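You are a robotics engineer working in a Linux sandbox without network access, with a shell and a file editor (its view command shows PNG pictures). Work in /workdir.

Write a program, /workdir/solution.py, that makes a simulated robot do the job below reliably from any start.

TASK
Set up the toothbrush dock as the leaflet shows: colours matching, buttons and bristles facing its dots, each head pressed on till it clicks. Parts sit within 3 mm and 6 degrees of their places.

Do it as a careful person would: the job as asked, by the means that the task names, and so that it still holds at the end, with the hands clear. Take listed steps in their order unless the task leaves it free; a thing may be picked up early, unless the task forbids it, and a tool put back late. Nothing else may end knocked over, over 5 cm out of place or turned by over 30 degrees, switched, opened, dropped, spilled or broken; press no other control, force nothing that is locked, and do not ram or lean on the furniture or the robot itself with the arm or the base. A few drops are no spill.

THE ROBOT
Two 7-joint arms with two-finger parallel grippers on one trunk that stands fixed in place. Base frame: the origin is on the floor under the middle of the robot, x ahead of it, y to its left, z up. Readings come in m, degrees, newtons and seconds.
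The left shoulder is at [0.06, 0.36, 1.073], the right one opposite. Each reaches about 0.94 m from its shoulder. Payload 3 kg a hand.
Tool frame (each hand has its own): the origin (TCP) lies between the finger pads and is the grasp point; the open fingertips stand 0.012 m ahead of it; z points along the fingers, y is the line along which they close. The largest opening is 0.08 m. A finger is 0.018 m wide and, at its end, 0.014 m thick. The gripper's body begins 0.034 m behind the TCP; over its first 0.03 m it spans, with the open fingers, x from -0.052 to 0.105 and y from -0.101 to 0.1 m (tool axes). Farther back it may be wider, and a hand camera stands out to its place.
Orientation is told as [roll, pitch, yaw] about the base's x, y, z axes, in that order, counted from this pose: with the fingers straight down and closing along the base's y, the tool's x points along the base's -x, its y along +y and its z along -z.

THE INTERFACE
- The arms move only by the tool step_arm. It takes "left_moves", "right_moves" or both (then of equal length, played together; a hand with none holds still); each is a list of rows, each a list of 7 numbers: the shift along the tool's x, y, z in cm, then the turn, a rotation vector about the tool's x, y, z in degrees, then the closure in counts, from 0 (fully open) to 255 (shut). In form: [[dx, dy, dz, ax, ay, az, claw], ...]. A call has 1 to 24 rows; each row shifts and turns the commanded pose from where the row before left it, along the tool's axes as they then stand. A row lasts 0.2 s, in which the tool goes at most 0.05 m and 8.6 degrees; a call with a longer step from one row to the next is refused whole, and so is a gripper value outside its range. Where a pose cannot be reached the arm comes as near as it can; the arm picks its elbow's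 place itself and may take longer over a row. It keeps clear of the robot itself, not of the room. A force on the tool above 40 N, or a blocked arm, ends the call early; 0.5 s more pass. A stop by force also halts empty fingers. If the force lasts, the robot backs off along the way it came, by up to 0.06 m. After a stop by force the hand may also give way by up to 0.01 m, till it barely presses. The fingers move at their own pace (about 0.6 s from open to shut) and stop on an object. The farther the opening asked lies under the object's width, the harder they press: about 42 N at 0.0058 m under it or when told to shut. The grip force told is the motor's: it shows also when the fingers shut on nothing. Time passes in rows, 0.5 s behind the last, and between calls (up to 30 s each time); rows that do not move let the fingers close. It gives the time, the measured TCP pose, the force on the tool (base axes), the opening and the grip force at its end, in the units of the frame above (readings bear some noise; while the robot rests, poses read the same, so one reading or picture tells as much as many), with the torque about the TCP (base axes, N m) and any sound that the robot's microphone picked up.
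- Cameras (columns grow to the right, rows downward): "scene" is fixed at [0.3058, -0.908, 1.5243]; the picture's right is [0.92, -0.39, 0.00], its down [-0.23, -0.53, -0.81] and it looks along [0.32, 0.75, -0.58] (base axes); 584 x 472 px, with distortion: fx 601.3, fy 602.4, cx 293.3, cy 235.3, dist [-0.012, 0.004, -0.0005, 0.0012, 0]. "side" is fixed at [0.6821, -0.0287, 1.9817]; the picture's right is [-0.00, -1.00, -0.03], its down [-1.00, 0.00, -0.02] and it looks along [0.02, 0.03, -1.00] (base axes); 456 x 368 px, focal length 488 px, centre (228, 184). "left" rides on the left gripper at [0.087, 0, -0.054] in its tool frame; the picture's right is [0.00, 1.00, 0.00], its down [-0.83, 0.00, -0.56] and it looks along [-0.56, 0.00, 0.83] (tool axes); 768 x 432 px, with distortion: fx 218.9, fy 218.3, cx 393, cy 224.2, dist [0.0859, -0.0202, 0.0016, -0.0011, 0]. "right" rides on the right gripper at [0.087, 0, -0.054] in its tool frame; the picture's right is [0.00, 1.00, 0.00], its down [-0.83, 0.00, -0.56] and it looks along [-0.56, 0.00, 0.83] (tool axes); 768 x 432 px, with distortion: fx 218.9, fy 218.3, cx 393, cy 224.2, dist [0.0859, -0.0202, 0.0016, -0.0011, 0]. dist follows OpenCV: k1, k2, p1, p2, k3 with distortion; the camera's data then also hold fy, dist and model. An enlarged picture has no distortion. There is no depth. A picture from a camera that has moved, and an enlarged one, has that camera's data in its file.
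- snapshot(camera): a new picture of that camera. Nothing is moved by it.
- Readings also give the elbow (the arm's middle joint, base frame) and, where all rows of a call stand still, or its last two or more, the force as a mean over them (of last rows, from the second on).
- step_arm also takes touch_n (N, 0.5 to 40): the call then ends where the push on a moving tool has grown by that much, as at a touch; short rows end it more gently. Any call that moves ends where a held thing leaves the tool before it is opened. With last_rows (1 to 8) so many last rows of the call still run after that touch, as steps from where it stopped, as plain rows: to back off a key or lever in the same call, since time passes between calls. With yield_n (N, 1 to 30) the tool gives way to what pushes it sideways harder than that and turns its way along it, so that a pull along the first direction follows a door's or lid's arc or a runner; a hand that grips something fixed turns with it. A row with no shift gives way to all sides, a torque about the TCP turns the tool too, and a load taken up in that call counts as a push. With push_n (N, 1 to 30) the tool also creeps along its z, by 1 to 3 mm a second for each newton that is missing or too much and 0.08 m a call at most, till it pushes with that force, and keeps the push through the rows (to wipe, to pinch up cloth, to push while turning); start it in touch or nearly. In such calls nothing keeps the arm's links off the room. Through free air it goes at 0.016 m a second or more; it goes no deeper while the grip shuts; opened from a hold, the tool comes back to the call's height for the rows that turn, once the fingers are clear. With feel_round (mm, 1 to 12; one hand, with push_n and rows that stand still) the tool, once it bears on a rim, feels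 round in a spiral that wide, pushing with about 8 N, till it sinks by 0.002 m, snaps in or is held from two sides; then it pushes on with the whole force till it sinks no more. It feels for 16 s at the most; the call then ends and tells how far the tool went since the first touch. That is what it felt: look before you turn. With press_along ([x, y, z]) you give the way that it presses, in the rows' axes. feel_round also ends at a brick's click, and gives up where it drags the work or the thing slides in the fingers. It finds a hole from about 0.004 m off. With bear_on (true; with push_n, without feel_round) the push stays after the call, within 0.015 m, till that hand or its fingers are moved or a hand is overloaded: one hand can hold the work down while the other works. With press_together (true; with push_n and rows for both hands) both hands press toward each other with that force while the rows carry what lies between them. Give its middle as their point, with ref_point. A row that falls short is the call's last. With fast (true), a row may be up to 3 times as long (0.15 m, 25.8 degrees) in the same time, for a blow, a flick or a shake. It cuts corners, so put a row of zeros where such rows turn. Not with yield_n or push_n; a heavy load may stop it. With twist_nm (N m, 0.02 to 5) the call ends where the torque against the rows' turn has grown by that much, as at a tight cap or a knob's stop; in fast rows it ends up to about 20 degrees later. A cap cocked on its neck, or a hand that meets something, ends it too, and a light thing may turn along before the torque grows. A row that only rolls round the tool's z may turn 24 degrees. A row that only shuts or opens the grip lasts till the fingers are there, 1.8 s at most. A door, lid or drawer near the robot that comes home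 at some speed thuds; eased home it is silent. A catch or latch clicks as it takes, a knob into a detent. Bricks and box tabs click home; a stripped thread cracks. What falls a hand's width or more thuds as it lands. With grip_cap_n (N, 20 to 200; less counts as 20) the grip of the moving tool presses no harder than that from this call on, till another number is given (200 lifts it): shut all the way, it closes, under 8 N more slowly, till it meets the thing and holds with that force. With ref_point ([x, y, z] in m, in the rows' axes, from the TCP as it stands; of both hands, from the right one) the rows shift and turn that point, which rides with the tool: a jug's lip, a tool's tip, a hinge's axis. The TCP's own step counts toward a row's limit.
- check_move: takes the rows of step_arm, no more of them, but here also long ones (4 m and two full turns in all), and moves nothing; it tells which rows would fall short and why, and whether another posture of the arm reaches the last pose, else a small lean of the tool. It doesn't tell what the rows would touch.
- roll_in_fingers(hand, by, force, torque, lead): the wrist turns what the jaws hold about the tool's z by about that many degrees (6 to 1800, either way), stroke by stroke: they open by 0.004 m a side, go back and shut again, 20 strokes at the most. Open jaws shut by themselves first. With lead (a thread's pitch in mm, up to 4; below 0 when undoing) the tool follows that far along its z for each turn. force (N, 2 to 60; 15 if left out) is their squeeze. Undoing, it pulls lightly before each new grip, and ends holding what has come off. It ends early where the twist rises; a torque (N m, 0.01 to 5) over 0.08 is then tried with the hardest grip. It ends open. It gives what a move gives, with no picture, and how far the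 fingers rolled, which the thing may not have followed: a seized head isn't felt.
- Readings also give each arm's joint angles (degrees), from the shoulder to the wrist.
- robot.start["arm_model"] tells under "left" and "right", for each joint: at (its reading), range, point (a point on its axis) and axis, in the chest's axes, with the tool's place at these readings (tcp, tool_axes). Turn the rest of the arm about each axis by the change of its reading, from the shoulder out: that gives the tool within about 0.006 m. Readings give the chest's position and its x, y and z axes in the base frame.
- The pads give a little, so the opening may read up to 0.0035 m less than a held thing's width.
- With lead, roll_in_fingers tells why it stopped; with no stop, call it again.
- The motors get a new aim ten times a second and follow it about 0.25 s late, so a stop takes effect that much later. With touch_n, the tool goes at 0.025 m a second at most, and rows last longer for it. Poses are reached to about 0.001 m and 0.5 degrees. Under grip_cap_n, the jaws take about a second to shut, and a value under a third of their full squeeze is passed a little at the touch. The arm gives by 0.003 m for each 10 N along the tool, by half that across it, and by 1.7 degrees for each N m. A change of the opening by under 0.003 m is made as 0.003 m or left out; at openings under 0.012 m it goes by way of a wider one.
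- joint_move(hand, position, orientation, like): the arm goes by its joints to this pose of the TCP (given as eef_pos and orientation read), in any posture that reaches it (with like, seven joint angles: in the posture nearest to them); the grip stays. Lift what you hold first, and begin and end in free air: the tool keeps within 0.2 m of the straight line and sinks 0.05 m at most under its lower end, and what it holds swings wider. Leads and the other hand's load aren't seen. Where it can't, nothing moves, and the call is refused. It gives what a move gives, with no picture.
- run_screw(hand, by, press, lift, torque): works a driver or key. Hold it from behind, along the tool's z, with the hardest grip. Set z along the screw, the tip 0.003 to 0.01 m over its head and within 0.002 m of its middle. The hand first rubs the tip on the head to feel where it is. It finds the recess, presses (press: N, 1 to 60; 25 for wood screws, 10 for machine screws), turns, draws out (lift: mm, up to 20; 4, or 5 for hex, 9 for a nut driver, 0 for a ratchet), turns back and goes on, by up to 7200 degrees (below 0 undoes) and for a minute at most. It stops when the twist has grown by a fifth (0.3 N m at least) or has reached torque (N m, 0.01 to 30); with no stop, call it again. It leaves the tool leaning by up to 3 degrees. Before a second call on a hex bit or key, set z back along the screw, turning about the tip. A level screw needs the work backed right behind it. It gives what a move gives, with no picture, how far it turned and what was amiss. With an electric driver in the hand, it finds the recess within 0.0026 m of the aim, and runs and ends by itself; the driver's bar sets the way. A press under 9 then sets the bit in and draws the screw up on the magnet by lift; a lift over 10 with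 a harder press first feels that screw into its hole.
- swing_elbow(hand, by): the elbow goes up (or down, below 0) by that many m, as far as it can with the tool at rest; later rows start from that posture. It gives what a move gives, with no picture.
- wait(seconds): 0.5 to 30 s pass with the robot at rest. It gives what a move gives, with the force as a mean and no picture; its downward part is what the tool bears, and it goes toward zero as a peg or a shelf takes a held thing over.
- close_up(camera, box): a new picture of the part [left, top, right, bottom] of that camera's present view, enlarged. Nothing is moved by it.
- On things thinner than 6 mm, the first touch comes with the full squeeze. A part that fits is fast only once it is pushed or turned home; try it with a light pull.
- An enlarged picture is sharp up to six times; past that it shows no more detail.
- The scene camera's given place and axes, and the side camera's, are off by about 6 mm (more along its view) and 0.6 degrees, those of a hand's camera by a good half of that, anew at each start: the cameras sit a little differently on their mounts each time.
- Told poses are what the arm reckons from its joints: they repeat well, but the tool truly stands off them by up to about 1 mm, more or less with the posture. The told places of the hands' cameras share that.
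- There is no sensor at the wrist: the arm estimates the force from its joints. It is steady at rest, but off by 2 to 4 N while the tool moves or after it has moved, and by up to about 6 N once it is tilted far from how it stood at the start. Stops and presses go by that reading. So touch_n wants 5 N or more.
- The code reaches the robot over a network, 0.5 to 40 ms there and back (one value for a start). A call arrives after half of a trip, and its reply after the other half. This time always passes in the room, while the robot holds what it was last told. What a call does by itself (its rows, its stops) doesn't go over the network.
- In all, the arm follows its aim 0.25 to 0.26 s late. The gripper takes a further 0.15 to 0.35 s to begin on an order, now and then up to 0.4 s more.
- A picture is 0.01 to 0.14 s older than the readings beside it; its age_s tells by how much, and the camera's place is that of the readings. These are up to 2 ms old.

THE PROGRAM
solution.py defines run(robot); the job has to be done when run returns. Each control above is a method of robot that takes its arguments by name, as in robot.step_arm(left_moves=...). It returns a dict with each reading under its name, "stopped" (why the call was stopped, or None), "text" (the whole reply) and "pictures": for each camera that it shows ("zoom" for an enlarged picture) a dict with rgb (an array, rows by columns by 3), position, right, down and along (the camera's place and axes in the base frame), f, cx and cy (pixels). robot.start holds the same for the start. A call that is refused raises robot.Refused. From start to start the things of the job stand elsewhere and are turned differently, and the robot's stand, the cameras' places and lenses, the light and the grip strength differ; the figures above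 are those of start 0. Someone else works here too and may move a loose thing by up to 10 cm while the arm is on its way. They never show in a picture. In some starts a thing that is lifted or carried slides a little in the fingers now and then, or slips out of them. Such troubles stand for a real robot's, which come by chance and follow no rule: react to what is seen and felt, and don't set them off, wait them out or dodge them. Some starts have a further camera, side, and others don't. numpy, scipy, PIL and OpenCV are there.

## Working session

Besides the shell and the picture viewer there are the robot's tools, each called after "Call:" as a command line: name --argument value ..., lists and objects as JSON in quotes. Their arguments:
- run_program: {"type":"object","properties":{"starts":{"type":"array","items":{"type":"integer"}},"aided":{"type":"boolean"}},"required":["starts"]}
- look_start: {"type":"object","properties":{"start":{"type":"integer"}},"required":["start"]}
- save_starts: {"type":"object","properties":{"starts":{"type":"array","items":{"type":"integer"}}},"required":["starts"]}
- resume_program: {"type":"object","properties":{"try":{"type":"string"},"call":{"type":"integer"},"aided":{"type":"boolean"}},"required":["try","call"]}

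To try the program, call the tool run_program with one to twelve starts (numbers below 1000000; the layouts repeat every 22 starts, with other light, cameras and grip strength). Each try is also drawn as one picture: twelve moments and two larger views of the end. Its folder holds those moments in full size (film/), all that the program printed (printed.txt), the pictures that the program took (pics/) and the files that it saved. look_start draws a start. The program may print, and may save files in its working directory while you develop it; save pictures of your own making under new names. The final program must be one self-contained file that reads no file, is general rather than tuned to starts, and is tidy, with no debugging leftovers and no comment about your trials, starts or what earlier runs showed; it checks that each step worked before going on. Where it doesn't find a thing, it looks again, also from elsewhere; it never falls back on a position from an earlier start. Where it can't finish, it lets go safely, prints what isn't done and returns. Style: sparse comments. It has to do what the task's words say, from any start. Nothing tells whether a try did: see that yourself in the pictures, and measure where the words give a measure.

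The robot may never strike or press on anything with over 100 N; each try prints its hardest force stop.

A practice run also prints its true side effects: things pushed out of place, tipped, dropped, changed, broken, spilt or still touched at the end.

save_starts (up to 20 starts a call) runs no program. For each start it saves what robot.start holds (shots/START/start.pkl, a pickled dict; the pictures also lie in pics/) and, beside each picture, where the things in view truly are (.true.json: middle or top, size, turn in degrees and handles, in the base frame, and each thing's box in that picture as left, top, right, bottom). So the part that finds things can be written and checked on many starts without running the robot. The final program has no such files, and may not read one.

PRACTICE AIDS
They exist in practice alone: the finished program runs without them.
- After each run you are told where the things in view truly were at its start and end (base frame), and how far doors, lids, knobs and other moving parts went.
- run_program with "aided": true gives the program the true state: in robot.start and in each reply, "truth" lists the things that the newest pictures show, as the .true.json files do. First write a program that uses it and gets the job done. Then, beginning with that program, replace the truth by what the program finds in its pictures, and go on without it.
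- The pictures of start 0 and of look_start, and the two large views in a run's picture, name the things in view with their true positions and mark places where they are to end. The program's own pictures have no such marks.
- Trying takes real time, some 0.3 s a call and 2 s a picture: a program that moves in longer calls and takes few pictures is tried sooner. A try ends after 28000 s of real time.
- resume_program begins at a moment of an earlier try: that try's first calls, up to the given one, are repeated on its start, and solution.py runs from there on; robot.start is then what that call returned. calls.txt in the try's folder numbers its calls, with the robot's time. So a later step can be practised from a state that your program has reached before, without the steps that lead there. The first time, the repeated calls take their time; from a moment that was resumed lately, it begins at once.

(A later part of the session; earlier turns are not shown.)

```bash
cd /workdir && cat src/d_scene.py
```

```text
Hue = collections.namedtuple("Hue", "middle width saturation")
HUES = {"blue": Hue(223, 19, 0.33), "pink": Hue(344, 19, 0.13),
        "green": Hue(108, 38, 0.18), "orange": Hue(20, 19, 0.36)}
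OWN_HUES = {"head": Hue(198, 19, 0.35), "timer": Hue(45, 19, 0.25)}
BLOB_AREAS = {"handle": (500, 5000), "ring": (70, 700), "head": (15, 250), "timer": (250, 1200)}
STANDING = {"handle": (0.2, 0.01), "ring": (0.3, 0.01), "head": (0.6, 12), "timer": (0.2, 0.01)}
SEAT_HEIGHTS = {"ring": 118 * MM, "head": 126 * MM}
PERCHES = {"ring": (0, 8 * MM), "head": (0, 15 * MM)}


class Part:
    def __init__(self, kind, colour=None):
        self.kind, self.colour, self.shape = kind, colour, SHAPES[kind]
        self.hue = OWN_HUES.get(kind) or HUES.get(colour)
        self.pose = self.hole = None
        self.front_known = kind != "handle"
        self.not_at, self.failed_grasps = [], []

    def __str__(self):
        return f"{self.colour} {self.kind}" if self.colour else self.kind

    @property
    def points(self):
        return apply(self.pose, self.shape.cloud)

    @property
    def middle(self):
        return apply(self.pose, self.shape.middle)

    @property
    def upright(self):
        return self.pose[2, 2] > 0.9

    def adopt(self, fit):
        stayed = self.pose is not None and near(self.pose, fit.pose, 0.005, 10)
        self.pose, self.front_known = fit.pose, fit.front_known or (stayed and self.front_known)


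def face_button(part, T, views):
    """The pose spun so that x points at the button, or None if no view shows it."""
    spins = np.radians(np.arange(0, 360, 2))
    spots = np.array([(0, 0), (3, 0), (-3, 0), (0, 3), (0, -3), (0, 9), (0, -9), (8.5, 3), (-8.5, 3)])
    around = spins[:, None] + spots[:, 0] / 13
    points = apply(T, np.dstack([13 * np.cos(around), 13 * np.sin(around), 79.6 + spots[:, 1] + 0 * around]) * MM)
    outward = unit(points[:, 0] - apply(T, 79.6 * MM * Z))
    total, count = np.zeros(len(spins)), np.full(len(spins), 0.05)
    for view in views:
        eye = view.camera[:3, 3]
        toward = unit(eye - points[:, 0] - np.outer((eye - points[:, 0]) @ T[:3, 2], T[:3, 2]))
        weight = np.clip((toward * outward).sum(1) - 0.3, 0, 1) * view.shows(points[:, 0])
        tint = view.pick(view.tint(part.hue), view.project(points))
        total += weight * (np.sort(tint[:, 5:])[:, 1:].mean(1) - tint[:, :5].mean(1))
        count += weight
    contrast = gaussian_filter1d(total / count, 3, mode="wrap")
    peaks = np.flatnonzero((contrast > 0.3) & (contrast == maximum_filter1d(contrast, 15, mode="wrap")))
    guesses = [T @ pose(axes=turn(Z, 2 * peak)) for peak in peaks]
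    fits = [Fit(BUTTON, S, views, (0.01, 0.01, 1, 0.01, 0.01, 6), screens=[(BODY, S)]) for S in guesses]
    best = max(fits, key=lambda fit: fit.support, default=None)
    return best.start @ pose(axes=turn(Z, best.step[5])) if best and best.support > 0.62 else None


def face_bristles(part, T, views):
    """The pose spun to fit the ends of the tufts, or None if no view shows them."""
    fit = Fit(TUFTS, T, views, (0.01, 0.01, 0.5, 0.01, 0.01, 6), part.hue, screens=[(part.shape, T)])
    return T @ pose(axes=turn(Z, fit.step[5])) if fit.quality > 0.8 else None


def sand_on_top(T, views):
    bulbs = apply(T, np.array([box([0], [0], range(z - 4, z + 5, 2)) for z in (26, 64)]) * MM)
    across = [view for view in views if abs(unit(view.camera[:3, 3] - bulbs.mean((0, 1))) @ T[:3, 2]) < 0.6]
    rgb = np.ones((2, 3)) + sum(view.pick(view.rgb, view.project(bulbs)).mean(1) for view in across)
    lower, upper = rgb[:, 0] / rgb[:, 2]
    return upper > 1.05 * lower


def with_front(part, fit):
    """Settles what the outline leaves open: a handle's or a head's front, and a lying timer's foot."""
    T, settled = fit.pose, None
    if fit.quality > 0.3 and part.kind == "handle":
        settled = face_button(part, T, fit.views)
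    elif fit.quality > 0.3 and part.kind == "head":
        settled = face_bristles(part, T, fit.views)
    elif part.kind == "timer" and T[2, 2] < 0.3 and sand_on_top(T, fit.views):
        settled = T @ pose(90 * MM * Z, turn(X, 180))
    if settled is not None:
        fit.start = fit.start @ inverse(T) @ settled
    fit.front_known = part.kind != "handle" or settled is not None
    return fit


class Scene:
    """What is known of the table and of the things on it."""

    def __init__(self):
        self.table, self.front = 0.74, 0.0
        self.dock, self.colours = Part("dock"), []
        self.trays, self.fittings, self.fixtures = [], [], []
        self.parts = [Part(kind, colour) for kind in ("handle", "ring") for colour in HUES]
        self.parts += [Part("head") for _ in HUES] + [Part("timer")]

    def tray_at(self, place):
        within = [(np.abs(apply(inverse(T), place)[:2]) < TRAY_HALF).all() for T in self.trays]
        return within.index(True) if any(within) else None

    def floor(self, place):
        return self.table + TRAY_FLOOR * (self.tray_at(place) is not None)

    def rest_height(self, place):
        on_dock = (np.abs(apply(inverse(self.dock.pose), place) - DOCK.middle) < DOCK.high - DOCK.middle)[:2].all()
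        return self.dock.pose[2, 3] if on_dock else self.floor(place)

    def things(self, without=()):
        """Shapes and poses of all that may be in the way."""
        found = [(TRAY_WALLS, T) for T in self.trays] + self.fixtures
        found += [(shape, self.trays[i] @ local) for shape, i, local in self.fittings]
        return found + [(p.shape, p.pose) for p in [self.dock, *self.parts] if p.pose is not None and p not in without]

    def screens(self, part, T):
        return [(shape, S) for shape, S in self.things([part])
                if shape not in (TRAY_WALLS, STAND, PEG, LEAFLET) and gap(S, T)[0] < 0.3]

    def occupant(self, kind, hole):
        return next((p for p in self.parts if p.kind == kind and p.hole == hole), None)

    def hosts(self, T):
        """The handle, if any, on which a part with this pose sits."""
        return [p for p in self.parts if p.kind == "handle" and p.hole is not None
                and np.linalg.norm(p.pose[:2, 3] - T[:2, 3]) < 0.012]

    def seat(self, kind, hole):
        T = self.dock.pose @ pose((0, (hole - 2) * HOLE_PITCH, -HOLE_DEPTH))
        if kind in SEAT_HEIGHTS:
            T[:3, 3] = apply(self.occupant("handle", hole).pose, SEAT_HEIGHTS[kind] * Z)
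        return T

    def move_dock(self, T):
        for part in self.parts:
            if part.hole is not None:
                part.pose = T @ inverse(self.dock.pose) @ part.pose
        self.dock.pose = T

    def fit_dock(self, T, views, shift):
        screens = self.screens(self.dock, T) if self.dock.pose is not None and near(T, self.dock.pose, 0.01, 10) else ()
        return Fit(DOCK_FACE, T, views, (shift, shift, 0.01, 0.01, 0.01, shift / 2), screens=screens)

    def fit(self, part, T, views, shift=3.0, rise=1.0, lean=0.0):
        """Fits a part that rests about there."""
        if T[2, 2] > 0.9:
            above = T[2, 3] - self.rest_height(T[:3, 3])
            if not lean and -4 * MM < above < (1 if part.kind == "head" else 3) * MM:
                T, rise = raised(T, -above), rise if part.kind == "head" else 0.25
            tilt, spin = STANDING[part.kind]
            frame, spread = T, (shift, shift, rise, max(tilt, lean), max(tilt, lean), spin)
        else:
            level = unit(np.cross(Z, T[:3, 2]))
            frame = pose(apply(T, part.shape.middle), np.c_[level, np.cross(T[:3, 2], level), T[:3, 2]])
            spread = (shift, max(rise, 2), 1.5 * shift, max(lean, 3), 1.5 * shift, 15 if part.kind == "head" else 0.01)
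        return with_front(part, Fit(part.shape, T, views, spread, part.hue, frame, self.screens(part, T)))

    def guesses(self, part, view, lying):
        """Resting poses that would put the part's colour where the view has a blob of it."""
        shape, eye = part.shape, view.camera[:3, 3]
        mask = cv2.morphologyEx(np.uint8(view.tint(part.hue) > 0.5), cv2.MORPH_CLOSE, np.ones((3, 3)))
        _, _, stats, centres = cv2.connectedComponentsWithStats(mask)
        spins = range(0, 360, 30) if part.kind == "head" else [180]
        rests = [turn(Z, spin) for spin in spins]
        if lying:
            rests = [turn(Z, way) @ turn(Y, 90) @ turn(Z, spin) for way in range(0, 360, 15)
                     for spin in ((90, 180, 270) if part.kind == "head" else [0])]
        coloured = shape.tint[shape.tint[:, 2] > 0.07, :3] if part.kind == "timer" else shape.tint[:, :3]
        centre, (least, most) = coloured.mean(0), BLOB_AREAS[part.kind]
        for area, pixel in zip(stats[1:, 4], centres[1:]):
            group = []
            for R in rests if area > 8 else ():
                above = R[2] @ centre - (shape.cloud @ R[2]).min()
                place = view.at_height(pixel, self.table + above)
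                place = view.at_height(pixel, self.rest_height(place) + above)
                size = area * ((place - eye) @ view.camera[:3, 2] / view.focal / MM) ** 2
                if not (least < size < most and self.front < place[0] < 0.95 and abs(place[1]) < 0.75):
                    break
                group.append(pose(place - R @ centre, R))
            if group:
                yield group

    def promise(self, part, T, views):
        sightings = [Sighting(view, part.shape, T, T, ()) for view in views]
        return sum(s.scores(np.zeros((1, 6)), part.hue, 4 if s.scale > 2 else 2)[0] for s in sightings if s.count >= 12)

    def spot(self, part, views, lying):
        """Fits of the things like the part that the views show."""
        fits = []
        for view in views:
            for group in self.guesses(part, view, lying):
                middle = apply(group[0], part.shape.middle)
                if any(f.quality > 0.62 and np.linalg.norm(f.middle - middle) < 0.02 for f in fits):
                    continue
                showing = best_views(views, middle) or [view]
                if len(group) > 1:
                    group = sorted(group, key=lambda T: -self.promise(part, T, showing))[:3]
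                fits += [self.fit(part, T, showing, 2 + 40 * part.shape.size, 1.5) for T in group]
        return fits

    def find(self, wanted, views, least):
        """Gives each of these like parts its own place, or none."""
        part, others = wanted[0], [p for p in self.parts if p.kind == wanted[0].kind and p not in wanted]
        earlier, doubts = [p.pose for p in wanted], [place for p in wanted for place in p.not_at]
        expected = [(T, 0.03) for T in earlier if T is not None]
        expected += [(raised(self.seat(part.kind, hole), up), -0.15)
                     for hole, up in itertools.product(range(4), PERCHES.get(part.kind, ()))
                     if self.occupant("handle", hole) and not self.occupant(part.kind, hole)]
        for p in wanted:
            p.pose = None

        def worth(fit, bonus):
            misses = sum(np.linalg.norm(fit.middle - place) < 0.01 for place in doubts)
            hidden = max(0.65 - fit.exposed, 0)
            return fit.quality + bonus + 0.04 * fit.front_known - 0.18 * min(misses, 2) - hidden

        fits = [(self.fit(part, T, best_views(views, apply(T, part.shape.middle)), 2), bonus) for T, bonus in expected]
        for lying in (False, True):
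            fits += [(fit, 0) for fit in self.spot(part, views, lying)]
            taken, chosen = [p.middle for p in others if p.pose is not None], []
            for fit, bonus in sorted(fits, key=lambda entry: -worth(*entry)):
                if len(chosen) < len(wanted) and worth(fit, bonus) > least and all(
                        np.linalg.norm(fit.middle - place) > 0.016 for place in taken):
                    taken.append(fit.middle)
                    chosen.append((fit, worth(fit, bonus)))
            if len(chosen) == len(wanted) and chosen[-1][1] > 0.65:
                break
        for p, T, (fit, _) in zip(wanted, earlier, chosen):
            p.pose = T
            p.adopt(fit)

    def read_parts(self, views, least, skip=()):
        loose = [p for p in self.parts if p.hole is None and p not in skip]
        for _, group in itertools.groupby(loose, str):
            self.find(list(group), views, least)
        if not self.fittings:
            self.note_fittings()

    def note_fittings(self):
        """The trays have a cup or a stand under each upright part, and pegs in front of the heads."""
        standing = [(p, self.tray_at(p.middle)) for p in self.parts
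                    if p.pose is not None and p.kind != "ring" and p.upright]
        standing = [(p, i) for p, i in standing if i is not None]
        for p, i in standing:
            foot = pose([*p.pose[:2, 3], self.table + TRAY_FLOOR])
            self.fittings.append((STAND if p.kind == "head" else CUP, i, inverse(self.trays[i]) @ foot))
        for i in {i for p, i in standing if p.kind == "head"}:
            self.fittings += [(PEG, i, pose((-0.06, y, TRAY_FLOOR))) for y in (-0.072, -0.024, 0.024, 0.072)]

    def read_dock(self, views):
        places = Plan(views, self.table + DOCK_HEIGHT).search(DOCK, 0, range(0, 360, 3))
        guesses = [T for _, T in itertools.islice(places, 4)] + ([] if self.dock.pose is None else [self.dock.pose])
        fits = [self.fit_dock(T, best_views(views, T[:3, 3]), 3) for T in guesses]
        dots = [self.read_dots(fit.pose, views) for fit in fits]
        best = int(np.argmax([fit.support + sureness for fit, (sureness, _) in zip(fits, dots)]))
        if dots[best][0] < 0.4:
            raise Trouble("the dock is not in sight")
        self.move_dock(fits[best].pose)
        self.colours = self.colours or dots[best][1]

    def read_dots(self, T, views):
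        """How clearly the four dots show on a dock with this pose, and their colours."""
        seen = np.zeros((4, len(HUES)))
        for hole, view in itertools.product(range(4), views):
            points = apply(T, np.array(turned((0, 2.5), sides=8)) * MM + (DOT_AHEAD, (hole - 2) * HOLE_PITCH, 0))
            if view.shows(points).all():
                tints = [view.pick(view.tint(hue), view.project(points)).mean() for hue in HUES.values()]
                seen[hole] = np.maximum(seen[hole], tints)
        order = max(itertools.permutations(range(4)), key=lambda order: seen[range(4), order].sum())
        return seen[range(4), order].mean(), [list(HUES)[i] for i in order]

    def read_table(self, views):
        trays, rims = [], Plan(views, self.table + 0.016).search(TRAY_RIM, 0.016, np.arange(-45, 45, 1.5))
        for score, T in itertools.islice(rims, 60):
            if len(trays) < 2 and score > 0.45 and all(gap(T, other)[0] > 0.2 for other in trays):
                trays.append(Fit(TRAY_RIM, T, views, (2, 2, 0.1, 0.01, 0.01, 1)).pose)
        if len(trays) < 2:
            raise Trouble("the trays are not in sight")
        self.trays = sorted(trays, key=lambda T: T[1, 3])
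        if self.fixtures:
            return
        depths = np.concatenate([apply(T, TRAY_RIM.cloud)[:, 0] for T in trays] + [self.dock.points[:, 0]])
        self.fixtures = [(LEAFLET, pose((depths.max() + 0.005, np.mean([T[1, 3] for T in trays]), self.table)))]
        self.read_tub(views)
        top = Plan(views, self.table)
        across = np.percentile(cv2.dilate(-top.edges[:, 200:650, 0], np.ones((5, 1))), 35, axis=1)
        xs = top.CORNER[0] + top.CELL * np.arange(len(across))
        edge = xs[(across > 0.4) & (xs < depths.min() + 0.01)]
        self.front = edge.max() - 2 * top.CELL if len(edge) else depths.min()

    def read_tub(self, views):
        """Looks for the washing tub beyond the right tray, by its rim and its foot."""
        rims = Plan(views, self.table + 0.09).search(TUB, 0.09, range(-20, 20, 2))
        fits = [(Fit(TUB, T, best_views(views, apply(T, (-0.15, 0, 0.02)))[:2], (2, 3, 0.1, 0.01, 0.01, 1.5)), score)
                for score, T in itertools.islice(rims, 200) if T[0, 3] > 0.8 and T[1, 3] < self.trays[0][1, 3] - 0.19]
        fits.sort(key=lambda entry: -2 * entry[0].support - entry[1])
        self.fixtures += [(TUB, fit.pose) for fit, _ in fits[:1] if fit.support > 0.45]

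    def balance(self, arm, views):
        """Sets the camera's colour gains so that the table looks grey."""
        grid = np.array(box(np.arange(0.62, 0.85, 0.01), np.arange(-0.5, 0.5, 0.01), [self.table]))
        pixels = np.vstack([v.pick(v.rgb, v.project(grid[v.shows(grid)])) for v in views if v.arm is arm])
        low, high = np.percentile(pixels.sum(1), [50, 80])
        grey = pixels[(pixels.sum(1) >= low) & (pixels.sum(1) <= high)].mean(0)
        arm.gains = np.float32(grey.mean() / grey)
```

```bash
cd /workdir && cat src/c_vision.py; cat dev.py resume58.py mk.sh lg.sh; ls runs/032_start2216 runs/032_start2216/film; cat runs/032_start2216/printed.txt
```

```text
class View:
    """An enlarged picture of a hand's camera, with the hand as it then stood."""

    def __init__(self, arm, picture):
        self.arm, self.opening = arm, arm.width
        self.rgb = picture["rgb"].astype(np.float32)
        self.focal, self.centre = picture["f"], np.array([picture["cx"], picture["cy"]])
        self.limit = np.array(self.rgb.shape[1::-1]) - 1
        self.told = told_camera(picture)
        self.hand = self.told @ inverse(arm.camera)
        self.maps = {}

    @property
    def camera(self):
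        return self.told @ pose(self.arm.mount[:3], turn(self.arm.mount[3:], 1))

    def project(self, points):
        local = apply(inverse(self.camera), points)
        return local[..., :2] / np.maximum(local[..., 2:], 1e-3) * self.focal + self.centre

    def at_height(self, pixel, z):
        camera = self.camera
        ray = camera[:3, :3] @ np.r_[(pixel - self.centre) / self.focal, 1]
        return camera[:3, 3] + ray * (z - camera[2, 3]) / min(ray[2], -1e-3)

    def shows(self, points):
        """Which points lie in the picture and not behind a finger."""
        pixels = self.project(points)
        if "free" not in self.maps:
            free = np.ones(self.rgb.shape[:2], np.uint8)
            for sides in hand_boxes(self.opening)[:6]:
                corners = self.project(apply(self.hand, box(*(sides + [-MM, MM]))))
                cv2.fillConvexPoly(free, cv2.convexHull(corners.astype(np.int32)), 0)
            self.maps["free"] = free
        return (pixels > 4).all(-1) & (pixels < self.limit - 4).all(-1) & (self.pick(self.maps["free"], pixels) > 0)

    def pick(self, image, pixels):
        cell = np.clip(pixels + 0.5, 0, self.limit).astype(int)
        return image[cell[..., 1], cell[..., 0]]

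    def sample(self, pixels):
        return cv2.remap(self.rgb, pixels.astype(np.float32), None, cv2.INTER_LINEAR, borderMode=cv2.BORDER_REPLICATE)

    def edges(self, blur):
        if ("edges", blur) not in self.maps:
            if "edges" not in self.maps:
                self.maps["edges"] = edge_map(self.rgb)
            self.maps["edges", blur] = cv2.GaussianBlur(self.maps["edges"], None, blur) * (1 + blur / 3)
        return self.maps["edges", blur]

    def tint(self, hue, blur=0):
        """How surely each pixel has the hue."""
        if ("tint", hue, blur) not in self.maps:
            if blur:
                found = cv2.GaussianBlur(self.tint(hue), None, blur)
            else:
                balanced = cv2.GaussianBlur(self.rgb, None, 0.7) * self.arm.gains
                h, s, v = cv2.split(cv2.cvtColor(balanced, cv2.COLOR_RGB2HSV))
                found = (np.clip((hue.width - np.abs(wrap(h - hue.middle))) / 6, 0, 1)
                         * np.clip(2.5 * s / hue.saturation - 2, 0, 1) * np.clip((s * v - 4) / 6, 0, 1))
            self.maps["tint", hue, blur] = found
        return self.maps["tint", hue, blur]


def best_views(views, place):
    showing = [view for view in views if view.shows(place[None])[0]]
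    return sorted(showing, key=lambda view: np.linalg.norm(view.camera[:3, 3] - place) / view.focal)[:3]


def edge_map(rgb):
    """Edges as vectors at twice their normal's angle, of a length that levels off at 1."""
    level = np.log(cv2.GaussianBlur(rgb, None, 0.9) + 25)
    gx, gy = (cv2.Sobel(level, -1, dx, 1 - dx, scale=1 / 8) for dx in (1, 0))
    xx, yy, xy = (gx * gx).sum(2), (gy * gy).sum(2), (gx * gy).sum(2)
    return np.dstack([xx - yy, 2 * xy]) / (xx + yy + 0.002)[..., None]


def doubled(normals):
    return np.c_[normals[:, 0] ** 2 - normals[:, 1] ** 2, 2 * normals[:, 0] * normals[:, 1]]


class Sighting:
    """What a view should show of a shape, and how that moves when the frame moves."""

    def __init__(self, view, shape, T, frame, screens):
        self.view, eye = view, view.camera[:3, 3]
        lines, patches = (f(apply(inverse(T), eye)) for f in (shape.outline, shape.patches))
        points = apply(T, np.vstack([lines[:, :3], patches]))
        seen = view.shows(points)
        framed = seen.sum()
        for screen, S in screens:
            seen[seen] = ~screen.hides(apply(inverse(S), points[seen]), apply(inverse(S), eye))
        lines, points, self.exposed = lines[seen[:len(lines)]], points[seen], seen.sum() / max(framed, 1)
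        self.count, self.local, self.pixels = len(lines), lines[:, :3], view.project(points)
        along = unit(view.project(points[:self.count] + 1e-4 * lines[:, 3:] @ T[:3, :3].T) - self.pixels[:self.count])
        self.normals = along[:, ::-1] * [-1, 1]
        moves = [*frame[:3, :3].T, *(np.radians(np.cross(axis, points - frame[:3, 3])) for axis in frame[:3, :3].T)]
        self.motion = np.stack([view.project(points + 1e-5 * m) - self.pixels for m in moves], -1) / 1e-5
        self.across = np.einsum("ni,nij->nj", self.normals, self.motion[:self.count])
        self.scale = view.focal * MM / np.linalg.norm(apply(T, shape.middle) - eye)

    def scores(self, steps, hue, blur):
        pixels = self.pixels + np.einsum("nij,sj->sni", self.motion, steps, optimize=True)
        score = (self.view.pick(self.view.edges(blur), pixels[:, :self.count]) * doubled(self.normals)).sum(2).mean(1)
        if hue is not None and len(self.pixels) > self.count:
            score += self.view.pick(self.view.tint(hue, blur), pixels[:, self.count:]).mean(1)
        return score

    def offsets(self, reach):
        """Pixels from each contour point to the best edge across it, and whether there is one."""
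        s = np.arange(-np.ceil(reach) - 2, np.ceil(reach) + 2.1, 0.5)
        level = self.view.sample(self.pixels[:self.count, None] + s[:, None] * self.normals[:, None]) + 25
        level /= level.mean(1, keepdims=True)
        slope = np.linalg.norm(gaussian_filter1d(level, 1.6, axis=1, order=1), axis=2) * 2
        a, b, c = slope[:, :-2], slope[:, 1:-1], slope[:, 2:]
        worth = np.where((b > a) & (b >= c) & (b > 0.02), np.sqrt(b), 0) * np.exp(-(s[1:-1] / reach) ** 2)
        best = np.arange(self.count), worth.argmax(1)
        fraction = (a - c)[best] / np.minimum((a - 2 * b + c)[best], -1e-9) / 4
        return s[1:-1][best[1]] + fraction, worth[best] > 0


def nudge(frame, step):
    return frame @ pose(step[:3], turn(step[3:], 1)) @ inverse(frame)


class Fit:
    """Lays a shape onto views. The spread (mm, degrees) is about the frame's axes."""

    def __init__(self, shape, T, views, spread, hue=None, frame=None, screens=()):
        self.shape, self.views, self.hue, self.screens = shape, views, hue, screens
        self.start, self.frame = T, T if frame is None else frame
        self.spread = np.array(spread, float) * [MM, MM, MM, 1, 1, 1]
        self.step = np.zeros(6)
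        self.support = self.colour = self.exposed = 0.0
        self.front_known = True
        self.matches = []
        if self.search():
            self.refine()

    @property
    def pose(self):
        return nudge(self.frame, self.step) @ self.start

    @property
    def middle(self):
        return apply(self.pose, self.shape.middle)

    @property
    def quality(self):
        return self.support * (1 if self.hue is None else min(1.0, 0.25 + self.colour / self.shape.share))

    def sightings(self):
        frame = nudge(self.frame, self.step) @ self.frame
        found = [Sighting(view, self.shape, self.pose, frame, self.screens) for view in self.views]
        return [s for s in found if s.count >= 12]

    def search(self):
        chance = np.random.default_rng(0)
        scatter = np.diag(self.spread)
        for _ in range(3):
            sightings = self.sightings()
            if not sightings:
                return False
            shift = np.zeros(6)
            for _ in range(2):
                steps = shift + np.vstack([np.zeros(6), chance.normal(size=(300, 6))]) @ scatter.T
                score = -0.01 * (((self.step + steps) / self.spread) ** 2).sum(1)
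                for s in sightings:
                    blur = np.sqrt(((s.across @ scatter) ** 2).sum(1).mean()) / 4
                    score += s.scores(steps, self.hue, 2 ** int(np.clip(np.log2(blur + 1), 0, 4))) / len(sightings)
                best = steps[np.argsort(-score)[:20]]
                shift = best[:5].mean(0)
                scatter = np.linalg.cholesky((best - shift).T @ (best - shift) / 20 + 0.15 * scatter @ scatter.T)
            self.step += shift
        return True

    def refine(self):
        for width in (0.8, 0.5, 0.3, 0.3):
            sightings = self.sightings()
            if not sightings:
                return
            reach = [max(width * s.scale, 4 * width) for s in sightings]
            found = [s.offsets(r) for s, r in zip(sightings, reach)]
            J = np.vstack([s.across / r for s, r in zip(sightings, reach)])
            wanted = np.concatenate([f[0] / r for f, r in zip(found, reach)])
            valid = np.concatenate([f[1] for f in found])
            shift, prior = np.zeros(6), np.diag(self.spread ** -2)
            for _ in range(4):
                weight = 0.5 * valid / (1 + (2 * (wanted - J @ shift)) ** 2) ** 2
                shift = np.linalg.solve((J.T * weight) @ J + prior, (J.T * weight) @ wanted - prior @ self.step)
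            self.step += shift
        good = [ok & (np.abs(offset - s.across @ shift) < r) for s, r, (offset, ok) in zip(sightings, reach, found)]
        self.matches = [(s.view, s.local[g], (s.pixels[:s.count] + offset[:, None] * s.normals)[g], s.normals[g])
                        for s, g, (offset, _) in zip(sightings, good, found)]
        aligned = [(s.view.pick(s.view.edges(1), s.pixels[:s.count]) * doubled(s.normals)).sum(1) > 0.1
                   for s in sightings]
        self.support = float((np.concatenate(good) & np.concatenate(aligned)).mean())
        self.exposed = max(s.exposed for s in sightings)
        if self.hue is not None:
            tint = np.concatenate([s.view.pick(s.view.tint(self.hue), s.pixels[s.count:]) for s in sightings])
            self.colour = float(tint.mean()) if len(tint) else self.shape.share


class Plan:
    """The edges of several views, laid out on a level plane over the work area."""
    CELL, CORNER, SIZE = 2 * MM, np.array([0.4, -0.85]), (750, 350)

    def __init__(self, views, z):
        self.z = z
        cells = np.stack(np.meshgrid(np.arange(self.SIZE[0]), np.arange(self.SIZE[1]))[::-1], -1)
        points = np.dstack([self.CORNER + self.CELL * cells, np.full(cells.shape[:2], z)])
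        total, count = 0, 0
        for view in views:
            seen = cv2.erode(view.shows(points).astype(np.float32), np.ones((5, 5)))[..., None]
            total, count = total + seen * edge_map(view.sample(view.project(points))), count + seen
        self.edges = np.float32(total / np.maximum(count, 1))

    def search(self, shape, height, headings):
        """Scores and poses of the places where the shape's edges at that height fit, best first."""
        lines = shape.outline(100 * Z)
        lines = lines[np.abs(lines[:, 2] - height) < MM]
        half = int(np.abs(np.hypot(lines[:, 0], lines[:, 1])).max() / self.CELL) + 2
        padded = cv2.copyMakeBorder(self.edges, half, half, half, half, cv2.BORDER_CONSTANT)
        best, facing = np.full(self.edges.shape[:2], -1.0), np.zeros(self.edges.shape[:2])
        for heading in headings:
            R = turn(Z, heading)
            cells = np.round(lines[:, :3] @ R.T / self.CELL).astype(int) + half
            template = np.zeros((2 * half + 1, 2 * half + 1, 2), np.float32)
            np.add.at(template, (cells[:, 0], cells[:, 1]), doubled((lines[:, 3:] @ R.T)[:, :2] * [-1, 1]) / len(lines))
            score = cv2.matchTemplate(padded, template, cv2.TM_CCORR)
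            facing[score > best] = heading
            best = np.maximum(best, score)
        while True:
            cell = np.unravel_index(best.argmax(), best.shape)
            place = [*(self.CORNER + self.CELL * np.array(cell)), self.z - height]
            yield best[cell], pose(place, turn(Z, facing[cell]))
            cv2.circle(best, (int(cell[1]), int(cell[0])), 10, -1.0, -1)


def calibrate(arm, fits, dock):
    """Finds how the camera sits on the hand from views of the dock. Gives the dock's pose and the misfit in pixels."""
    matches = [match for fit in fits for match in fit.matches]
    spread = np.array([4 * MM] * 3 + [0.35] * 3)

    def placed(x):
        return dock @ pose(x[6:9] * MM, turn(Z, x[9]))

    def misses(x):
        arm.mount = x[:6] * spread
        return np.concatenate([x[:6]] + [((view.project(apply(placed(x), local)) - pixels) * normals).sum(1)
                                         for view, local, pixels, normals in matches])

    best = least_squares(misses, np.zeros(10), loss="soft_l1").x
    return placed(best), float(np.abs(misses(best)).mean())


# ---- dev harness
import time, pickle, traceback, json
LOG = open("log.txt", "w", buffering=1)
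STATE = dict(n=0, job=None, truth={}, calls=0, pics=0, views=[])
def log(*a): print(f"[{STATE['calls']}]", *a, file=LOG)
def fm(T): return f"{np.round(T[:3,3]*1000,1).tolist()} h{bearing(T[:3,0]):.1f} t{angle(T[:3,2],Z):.1f}"
class Spy:
    def __init__(s, r): s.r = r; s.start = r.start; s.Refused = r.Refused
    def __getattr__(s, k):
        def f(**kw):
            rep = getattr(s.r, k)(**kw); STATE['calls'] += 1
            if k in ('close_up', 'snapshot'): STATE['pics'] += 1
            if rep.get('stopped') or 'heard' in rep['text'] or 'short' in rep['text']:
                log('   REPLY', k, {a: b for a, b in kw.items() if 'moves' not in a}, (rep.get('stopped') or '').replace('the force on the tool changed by as much as was asked', 'TOUCH').split('; the commanded')[0], '|', ' '.join(l for l in rep['text'].splitlines() if 'heard' in l or 'short' in l)[:200])
            STATE['last'] = rep
            for l in rep['text'].splitlines():
                if 'leant' in l or 'thud' in l: log('   NOTE', l); print('NOTE', STATE['calls'], l)
            if 'left_elbow' in rep and rep['left_elbow'][0] > 0.12:
                STATE['el'] = max(STATE.get('el', (0,)), (round(rep['left_elbow'][1], 3), STATE['calls'])); STATE['er'] = min(STATE.get('er', (0,)), (round(rep['right_elbow'][1], 3), STATE['calls']))
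            if k == 'close_up':
                for t in [t for t in rep.get('truth') or [] if 'yaw' in t]:
                    key = (t['name'], *t['centre'], t['yaw'], t['tilt'])
                    if key not in STATE['truth']:
                        STATE['truth'][key] = 1
                        if STATE['pics'] > 16: log('      truth', t['name'], t['centre'], 'h', wrap(t['yaw'] - 90), 'tilt', t['tilt'], 'foot', t['foot_top_z'][0])
            return rep
        return f
def wrapm(cls, name, before=None, after=None):
    o = getattr(cls, name)
    def f(self, *a, **k):
        if before: before(self, *a, **k)
        r = o(self, *a, **k)
        if after: after(self, r, *a, **k)
        return r
    setattr(cls, name, f)
FITS = []
def _fit(self, r, *a, **k): FITS.append(self)
wrapm(Fit, '__init__', after=_fit)
def _look(self, v, *a, **k):
    v.n = STATE['calls']; STATE['view'] = v; FITS.clear()
    STATE['views'].append(dict(n=v.n, arm=self.name, png=cv2.imencode('.jpg', np.uint8(v.rgb)[:, :, ::-1], [1, 96])[1], f=v.focal, c=v.centre, told=v.told, hand=v.hand, opening=v.opening, mount=self.mount.copy(), gains=self.gains.copy(), truth=STATE['last'].get('truth'),
        held=None if self.load is None else (str(self.load), self.held.copy()), things=[(str(p), p.pose.copy(), p.hole) for p in [STATE['job'].scene.dock, *STATE['job'].scene.parts] if p.pose is not None]))
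wrapm(Arm, 'look', after=_look)
def snap(tag, items):
    v = STATE['view']; im = np.uint8(v.rgb[:, :, ::-1]).copy()
    for sh, T in items:
        s = Sighting(v, sh, T, T, ())
        for p in s.pixels[:s.count:2]: cv2.circle(im, (int(p[0] * 16), int(p[1] * 16)), 14, (0, 0, 255), -1, cv2.LINE_AA, 4)
    cv2.imwrite(f"v{v.n:04d}_{tag}.jpg", im)
def qs(n=99): return ' '.join(f"{f.support:.2f}/{f.colour:.2f}" for f in (FITS if len(FITS) <= n else [FITS[0], max(FITS, key=lambda f: f.quality)]))
def _survey(self, r):
    sc = self.scene; log('SURVEY table', round(sc.table, 4), 'front', round(sc.front, 3), 'dock', fm(sc.dock.pose), 'fixtures', len(sc.fixtures), [np.round(a.mount * [1e3, 1e3, 1e3, 1, 1, 1], 2).tolist() for a in self.arms])
    for p in sc.parts: log('   ', p, p.hole, None if p.pose is None else fm(p.pose), p.front_known)
wrapm(Job, 'survey', after=_survey)
wrapm(Job, 'calibrate', after=lambda s, r, a: log('calib', a.name, round(a.table, 4), qs()))
_ch = choose
def choose(scene, arms, part, goals, without=()):
    t = time.time(); c = _ch(scene, arms, part, goals, without)
    log('  choose', part, None if c is None else f"{c.arm.name} cost {c.cost:.1f} open {c.grasp.opening*1000:.0f} tilt {angle(c.grasp.hand[:3,2],-Z):.0f} in-part {bearing(-c.grasp.hand[:3,0]):.0f} take h{bearing(-(c.start@c.grasp.hand)[:3,0]):.0f} put h{bearing(-(c.goal@c.grasp.hand)[:3,0]):.0f}", [str(w) for w in without] or '', f"{time.time()-t:.1f}s")
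    return c
def _wrap_try(cls, name, fin):
    o = getattr(cls, name)
    def f(self, *a, **k):
        try: return o(self, *a, **k)
        finally: fin(self, *a, **k)
    setattr(cls, name, f)
def _b(self, arm, part): STATE['was'] = part.pose.copy()
wrapm(Job, 'locate', before=_b)
def _loc(self, arm, part):
    log('  locate', part, qs(), fm(part.pose), 'moved', np.round((part.pose - STATE['was'])[:3, 3] * 1000, 1), round(gap(part.pose, STATE['was'])[1], 1), part.front_known); snap('locate', [(part.shape, part.pose)])
_wrap_try(Job, 'locate', _loc)
def _b2(self, arm, view): STATE['held'] = arm.held.copy()
wrapm(Job, 'fit_load', before=_b2)
def _fl(self, arm, view):
    D = arm.held @ inverse(STATE['held'])
    log('  in hand', arm.load, qs(2), 'w', round(arm.width * 1000, 1), 'change', np.round(D[:3, 3] * 1000, 1), np.round(Rotation.from_matrix(D[:3, :3]).as_rotvec(degrees=True), 1)); FITS.clear(); snap('held', [(arm.load.shape, arm.load.pose)])
_wrap_try(Job, 'fit_load', _fl)
def _b3(self, kind, hole, views): STATE['seat'] = self.scene.seat(kind, hole)
wrapm(Job, 'fit_seat', before=_b3)
def _fs(self, kind, hole, views):
    S = self.scene.seat(kind, hole); a = self.holder
    log('  seat', qs(), 'moved', np.round((S - STATE['seat'])[:3, 3] * 1000, 1), 'foot off', np.round((a.load.pose - S)[:3, 3] * 1000, 1) if a else '', f"{angle(a.load.pose[:3,2],Z):.1f}" if a else ''); FITS.clear()
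    h = self.scene.occupant('handle', hole)
    if a: snap('held', [(a.load.shape, a.load.pose), (h.shape, h.pose) if kind in SEAT_HEIGHTS else (DOCK_FACE, self.scene.dock.pose)])
_wrap_try(Job, 'fit_seat', _fs)
def _b4(self, arm, part, hole): STATE['hole'] = hole
wrapm(Job, 'verify', before=_b4)
def _v(self, arm, part, hole):
    S = self.scene.seat(part.kind, STATE['hole']); log('  VERIFY', part, qs(), np.round((part.pose - S)[:3, 3] * 1000, 1), f"yaw {wrap(bearing(part.pose[:3,0]) - bearing(S[:3,0])):.1f} tilt {angle(part.pose[:3,2],Z):.1f}", part.hole); snap('verify', [(part.shape, part.pose)])
_wrap_try(Job, 'verify', _v)
wrapm(Arm, 'lower', after=lambda s, r, T, touch=7: log('  lower', np.round((s.pose - T)[:3, 3] * 1000, 1), f"{gap(s.pose,T)[1]:.1f}", 'F', s.force))
wrapm(Arm, 'grip', after=lambda s, r, o: log('  grip', round(o * 1000), '->', round(s.width * 1000, 1)))
wrapm(Job, 'install', before=lambda s, k, h: log('INSTALL', k, h, 'clock', STATE['last'].get('time') or STATE['last'].get('clock')))
wrapm(Job, 'follow', after=lambda s, r, a, g: (gap(a.pose, g)[0] > .002 or gap(a.pose, g)[1] > .8) and log('  follow off', a.name, np.round((a.pose - g)[:3, 3] * 1000, 1), round(gap(a.pose, g)[1], 1)))
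_re = Arm.raise_elbow
def raise_elbow(self):
    j, T = list(self.joints), self.pose; _re(self)
    if j != list(self.joints): log('  elbow', self.name, j[:3], '->', self.joints[:3], STATE['last'][self.name + '_elbow'], np.round((self.pose - T)[:3, 3] * 1000, 1), round(gap(self.pose, T)[1], 1))
Arm.raise_elbow = raise_elbow
def _p(self, r, arm): log('  press', r, 'F', arm.force, 'foot', np.round((arm.load.pose - STATE['seat'])[:3, 3] * 1000, 1), 'w', round(arm.width * 1000, 1))
wrapm(Job, 'press', after=_p)
wrapm(Job, '__init__', after=lambda s, r, robot: STATE.update(job=s))
_ti = Trouble.__init__
def _tr(self, *a): _ti(self, *a); log('TROUBLE', *a)
Trouble.__init__ = _tr
_work = Job.work
def work(self):
    try: _work(self)
    except Trouble: raise
    except Exception: log(traceback.format_exc()); raise
Job.work = work
_run = run
def run(robot):
    t = time.time()
    try: _run(Spy(robot))
    except Exception:
        log(traceback.format_exc()); print(traceback.format_exc()[-300:])
    pickle.dump(STATE['views'], open('views.pkl', 'wb'))
    print('calls', STATE['calls'], 'pics', STATE['pics'], 'real', round(time.time() - t), 'cpu', round(time.process_time()), 'elbows', STATE['el'], STATE['er'])

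_rp = Scene.read_parts
def read_parts(self, *a):
    if not self.occupant('handle', 0):
        for kind, hole in STEPS[:6]:
            p = [p for p in self.parts if p.kind == kind and p.colour == self.colours[hole]][0]
            p.pose, p.hole, p.front_known = self.seat(kind, hole), hole, True
    _rp(self, *a)
Scene.read_parts = read_parts
_rd = Scene.read_dock
def read_dock(self, views):
    _rd(self, views)
    if not self.occupant('handle', 0):
        for kind, hole in STEPS[:6]:
            p = [p for p in self.parts if p.kind == kind and p.colour == self.colours[hole]][0]
            p.pose, p.hole, p.front_known = self.seat(kind, hole), hole, True
Scene.read_dock = read_dock
def work(self):
    sc = self.scene; sc.dock.pose = pose((.6942, -.0494, .7704), turn(Z, -30.5)); sc.colours = ['blue', 'pink', 'green', 'orange']
    for a, m in zip(self.arms, [[-2.23, -4.62, 12.65, -0.03, 0.17, 0.21], [-1.17, -1.92, 2.67, -0.39, -0.05, 0.24]]):
        a.mount = np.array(m) / [1e3, 1e3, 1e3, 1, 1, 1]; a.table = .7404
    self.persist(self.survey)
    for kind, hole in STEPS[6:8]: self.persist(self.install, kind, hole)
Job.work = work
#!/bin/bash
cd /workdir; cat src/[a-z]_*.py > solution.py
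[ "$1" = dev ] && cat dev.py >> solution.py
python3 -c "import solution" && wc -l solution.py
#!/bin/bash
# lg.sh run from to
grep -v "^\[[0-9]*\]     [a-z]* \(handle\|ring\)\|^\[[0-9]*\]     \(head\|timer\)\|truth.*\(tray\|tub\)\|follow off" runs/$1/log.txt | awk -F'[][]' -v a=${2:-0} -v b=${3:-99999} '$2>=a && $2<=b' | cut -c1-${4:-170}
runs/032_start2216:
calls.txt
film
film.png
pics
printed.txt
solution.py

runs/032_start2216/film:
00_0s.png
01_19s.png
02_34s.png
03_60s.png
04_73s.png
05_110s.png
06_124s.png
07_148s.png
08_165s.png
09_194s.png
10_216s.png
11_252s.png
Trouble: something is in the way of the dock.
Trouble: something is in the way of the dock.
Trouble: something is in the way of the dock.
Trouble: something is in the way of the dock.
Trouble: something is in the way of the dock.
Trouble: something is in the way of the dock.
Trouble: something is in the way of the dock.
Stopped: giving up.
Not done: handle at hole 1, handle at hole 2, handle at hole 3, handle at hole 4, ring at hole 4, ring at hole 3, ring at hole 2, ring at hole 1, head at hole 4, head at hole 3, head at hole 2, head at hole 1, timer at hole 5.
```

View /workdir/runs/032_start2216/film.png

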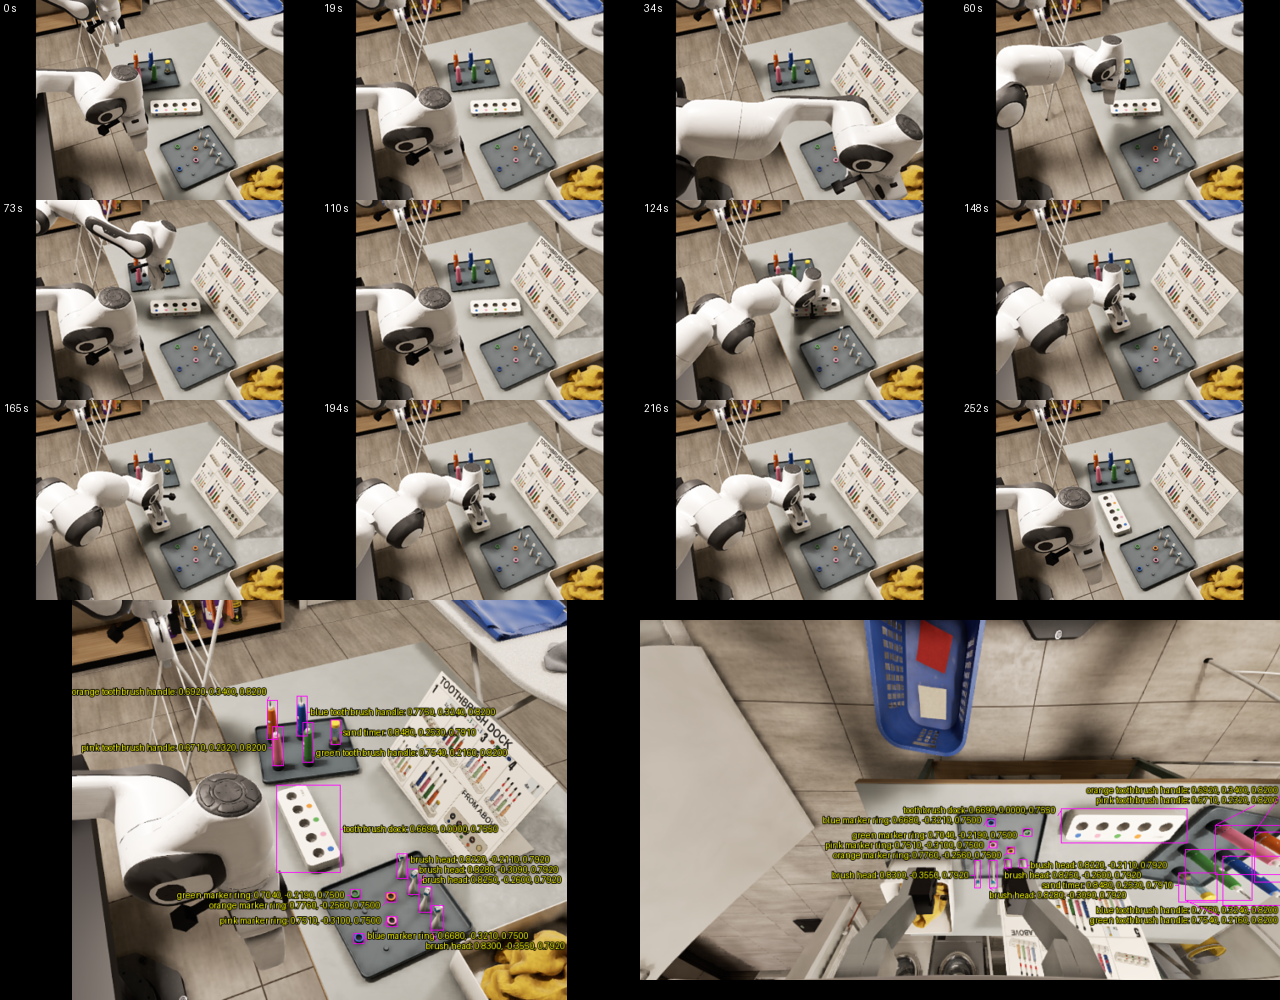

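```bash
cd /workdir && cut -c1-220 runs/032_start2216/calls.txt | sed -n 40,100p; ls runs/032_start2216/pics | tail -20
```

```text
40 82.1 s step_arm
41 83.3 s swing_elbow
42 83.3 s close_up
43 88.6 s step_arm
44 90.1 s step_arm
45 90.2 s close_up
46 110.0 s step_arm
47 111.5 s swing_elbow
48 116.8 s step_arm
49 118.8 s step_arm
50 119.9 s step_arm
51 119.9 s close_up
52 120.9 s step_arm
53 122.8 s step_arm
54 124.0 s step_arm
55 125.1 s step_arm
56 126.8 s step_arm
57 131.9 s step_arm
58 133.1 s swing_elbow
59 134.0 s step_arm
60 136.2 s step_arm
61 137.3 s step_arm
62 138.0 s step_arm
63 140.1 s step_arm
64 141.3 s swing_elbow
65 142.2 s step_arm
66 144.3 s step_arm
67 145.5 s step_arm
68 146.2 s step_arm
69 148.3 s step_arm
70 149.3 s swing_elbow
71 150.2 s step_arm
72 152.3 s step_arm
73 153.4 s step_arm
74 154.1 s step_arm
75 156.3 s step_arm
76 157.2 s step_arm
77 158.1 s step_arm
78 160.3 s step_arm
79 161.4 s step_arm
80 162.1 s step_arm
81 164.3 s step_arm
82 165.2 s step_arm
83 167.2 s step_arm
84 168.3 s step_arm
85 169.0 s step_arm
86 171.2 s step_arm
87 172.1 s step_arm
88 174.2 s step_arm
89 175.3 s step_arm
90 176.1 s step_arm
91 178.2 s step_arm
92 179.1 s step_arm
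93 180.0 s step_arm
94 182.1 s step_arm
95 183.3 s step_arm
96 184.0 s step_arm
97 186.1 s step_arm
98 187.0 s step_arm
99 189.2 s step_arm
100 190.3 s step_arm
025_zoom.json
025_zoom.png
029_zoom.json
029_zoom.png
031_zoom.json
031_zoom.png
036_zoom.json
036_zoom.png
040_zoom.json
040_zoom.png
046_zoom.json
046_zoom.png
048_zoom.json
048_zoom.png
053_zoom.json
053_zoom.png
057_zoom.json
057_zoom.png
065_zoom.json
065_zoom.png
```

```bash
cd /workdir && cat > solution.py <<'E'
import numpy as np
def run(robot):
    print(robot.start['text'][:1500])
    r = robot.close_up(camera='scene', box=[180,150,400,330])
    r = robot.snapshot(camera='right')
    r = robot.step_arm(right_moves=[[0,0,0,0,0,0,255]]*3)
    print(r['right_eef_pos'], r['right_force'], r['right_torque'])
    for i in range(3):
        r = robot.step_arm(right_moves=[[0,0,-1,0,0,0,255]]+[[0,0,0,0,0,0,255]]*2)
        print(r['right_eef_pos'], r['right_force'], r['right_torque'])
    r = robot.close_up(camera='scene', box=[180,150,400,330])
    r = robot.snapshot(camera='right')
E
```

```text
(no output)
```

Call:
resume_program --try "032_start2216" --call 61 --aided true

```text
start 2216: the program ran to its end; ended at 142 s after 8 calls; force stops 0; side effects: tb dock is still touched; picture: runs/033_start2216/film.png
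truly, at the start (base frame, m): toothbrush dock middle [0.784, -0.007, 0.755], turned -18.0 degrees; blue toothbrush handle middle [0.775, 0.324, 0.82], turned -76.0 degrees; blue marker ring middle [0.668, -0.321, 0.75], turned 55.0 degrees; pink toothbrush handle middle [0.671, 0.232, 0.82], turned -141.0 degrees; pink marker ring middle [0.751, -0.31, 0.75], turned -43.0 degrees; green toothbrush handle middle [0.754, 0.216, 0.82], turned -91.0 degrees; green marker ring middle [0.704, -0.219, 0.75], turned -87.0 degrees; orange toothbrush handle middle [0.692, 0.34, 0.82], turned -51.0 degrees; orange marker ring middle [0.776, -0.256, 0.75], turned 91.0 degrees; sand timer middle [0.848, 0.253, 0.791], turned -101.0 degrees; brush head middle [0.822, -0.211, 0.792], turned -107.0 degrees; brush head middle [0.825, -0.26, 0.792], turned -72.0 degrees; brush head middle [0.828, -0.309, 0.792], turned -52.0 degrees; brush head middle [0.83, -0.355, 0.792], turned -97.0 degrees; handle tray middle [0.765, 0.27, 0.753], turned -101.0 degrees; brush head tray middle [0.768, -0.287, 0.753], turned -87.0 degrees
truly, at the end (base frame, m): toothbrush dock middle [0.67, -0.001, 0.785], turned 90.0 degrees; blue toothbrush handle middle [0.775, 0.324, 0.82], turned -76.0 degrees; blue marker ring middle [0.668, -0.321, 0.75], turned 55.0 degrees; pink toothbrush handle middle [0.671, 0.232, 0.82], turned -141.0 degrees; pink marker ring middle [0.751, -0.31, 0.75], turned -43.0 degrees; green toothbrush handle middle [0.754, 0.216, 0.82], turned -91.0 degrees; green marker ring middle [0.704, -0.219, 0.75], turned -87.0 degrees; orange toothbrush handle middle [0.692, 0.34, 0.82], turned -51.0 degrees; orange marker ring middle [0.776, -0.256, 0.75], turned 91.0 degrees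; sand timer middle [0.848, 0.253, 0.791], turned -101.0 degrees; brush head middle [0.822, -0.211, 0.792], turned -107.0 degrees; brush head middle [0.825, -0.26, 0.792], turned -72.0 degrees; brush head middle [0.828, -0.309, 0.792], turned -52.0 degrees; brush head middle [0.83, -0.355, 0.792], turned -97.0 degrees; brush head tray middle [0.768, -0.287, 0.753], turned -87.0 degrees; handle tray middle [0.765, 0.27, 0.753], turned -101.0 degrees
clock: 137.3
left_eef_pos: [0.4497, 0.3805, 1.0792]
left_orientation: [0.2, 0.3, 0.1]
left_force: [1.4, -1.0, 0.0]
left_torque: [0.13, 0.16, -0.04]
left_grip_width: 0.0799
left_gripper_force: 0.1
left_joint angles: [-0.8, -28.0, -1.9, 145.5, -1.2, 62.8, -1.9]
left_elbow: [-0.0159, 0.362, 1.3911]
right_eef_pos: [0.6636, -0.0248, 0.7767]
right_orientation: [-0.7, 0.3, -179.8]
right_force: [0.8, -1.3, -8.0]
right_torque: [-0.11, 0.46, -0.05]
right_grip_width: 0.0262
right_gripper_force: 32.0
right_joint angles: [9.1, 51.2, 23.1, 91.0, -26.0, 42.5, -136.6]
right_elbow: [0.3451, -0.2819, 1.2121]
right joints allow a turn about the tool's z of: [290.0, -80.0]
chest position: [0.0002, -0.0001, 1.0729]
chest axes: [[1.0, 0.0, -0.0001], [0.0, 1.0, 0.0001], [0.0001, -0.0001, 1.0]]
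stopped in row 3 (right hand): the force on the tool changed by as much as was asked; the commanded pose now lies on the row's line, as far along as the tool got
[0.6636, -0.0247, 0.7767] [1.3, 0.2, -10.8] [-0.14, 0.39, 0.03]
[0.6637, -0.0246, 0.7864] [1.0, -0.3, -12.3] [-0.13, 0.25, -0.02]
[0.6639, -0.0248, 0.7966] [0.6, 0.1, -10.3] [-0.2, 0.16, 0.02]
[0.6636, -0.0251, 0.8064] [-0.1, -0.3, -9.7] [-0.08, -0.02, -0.05]
```

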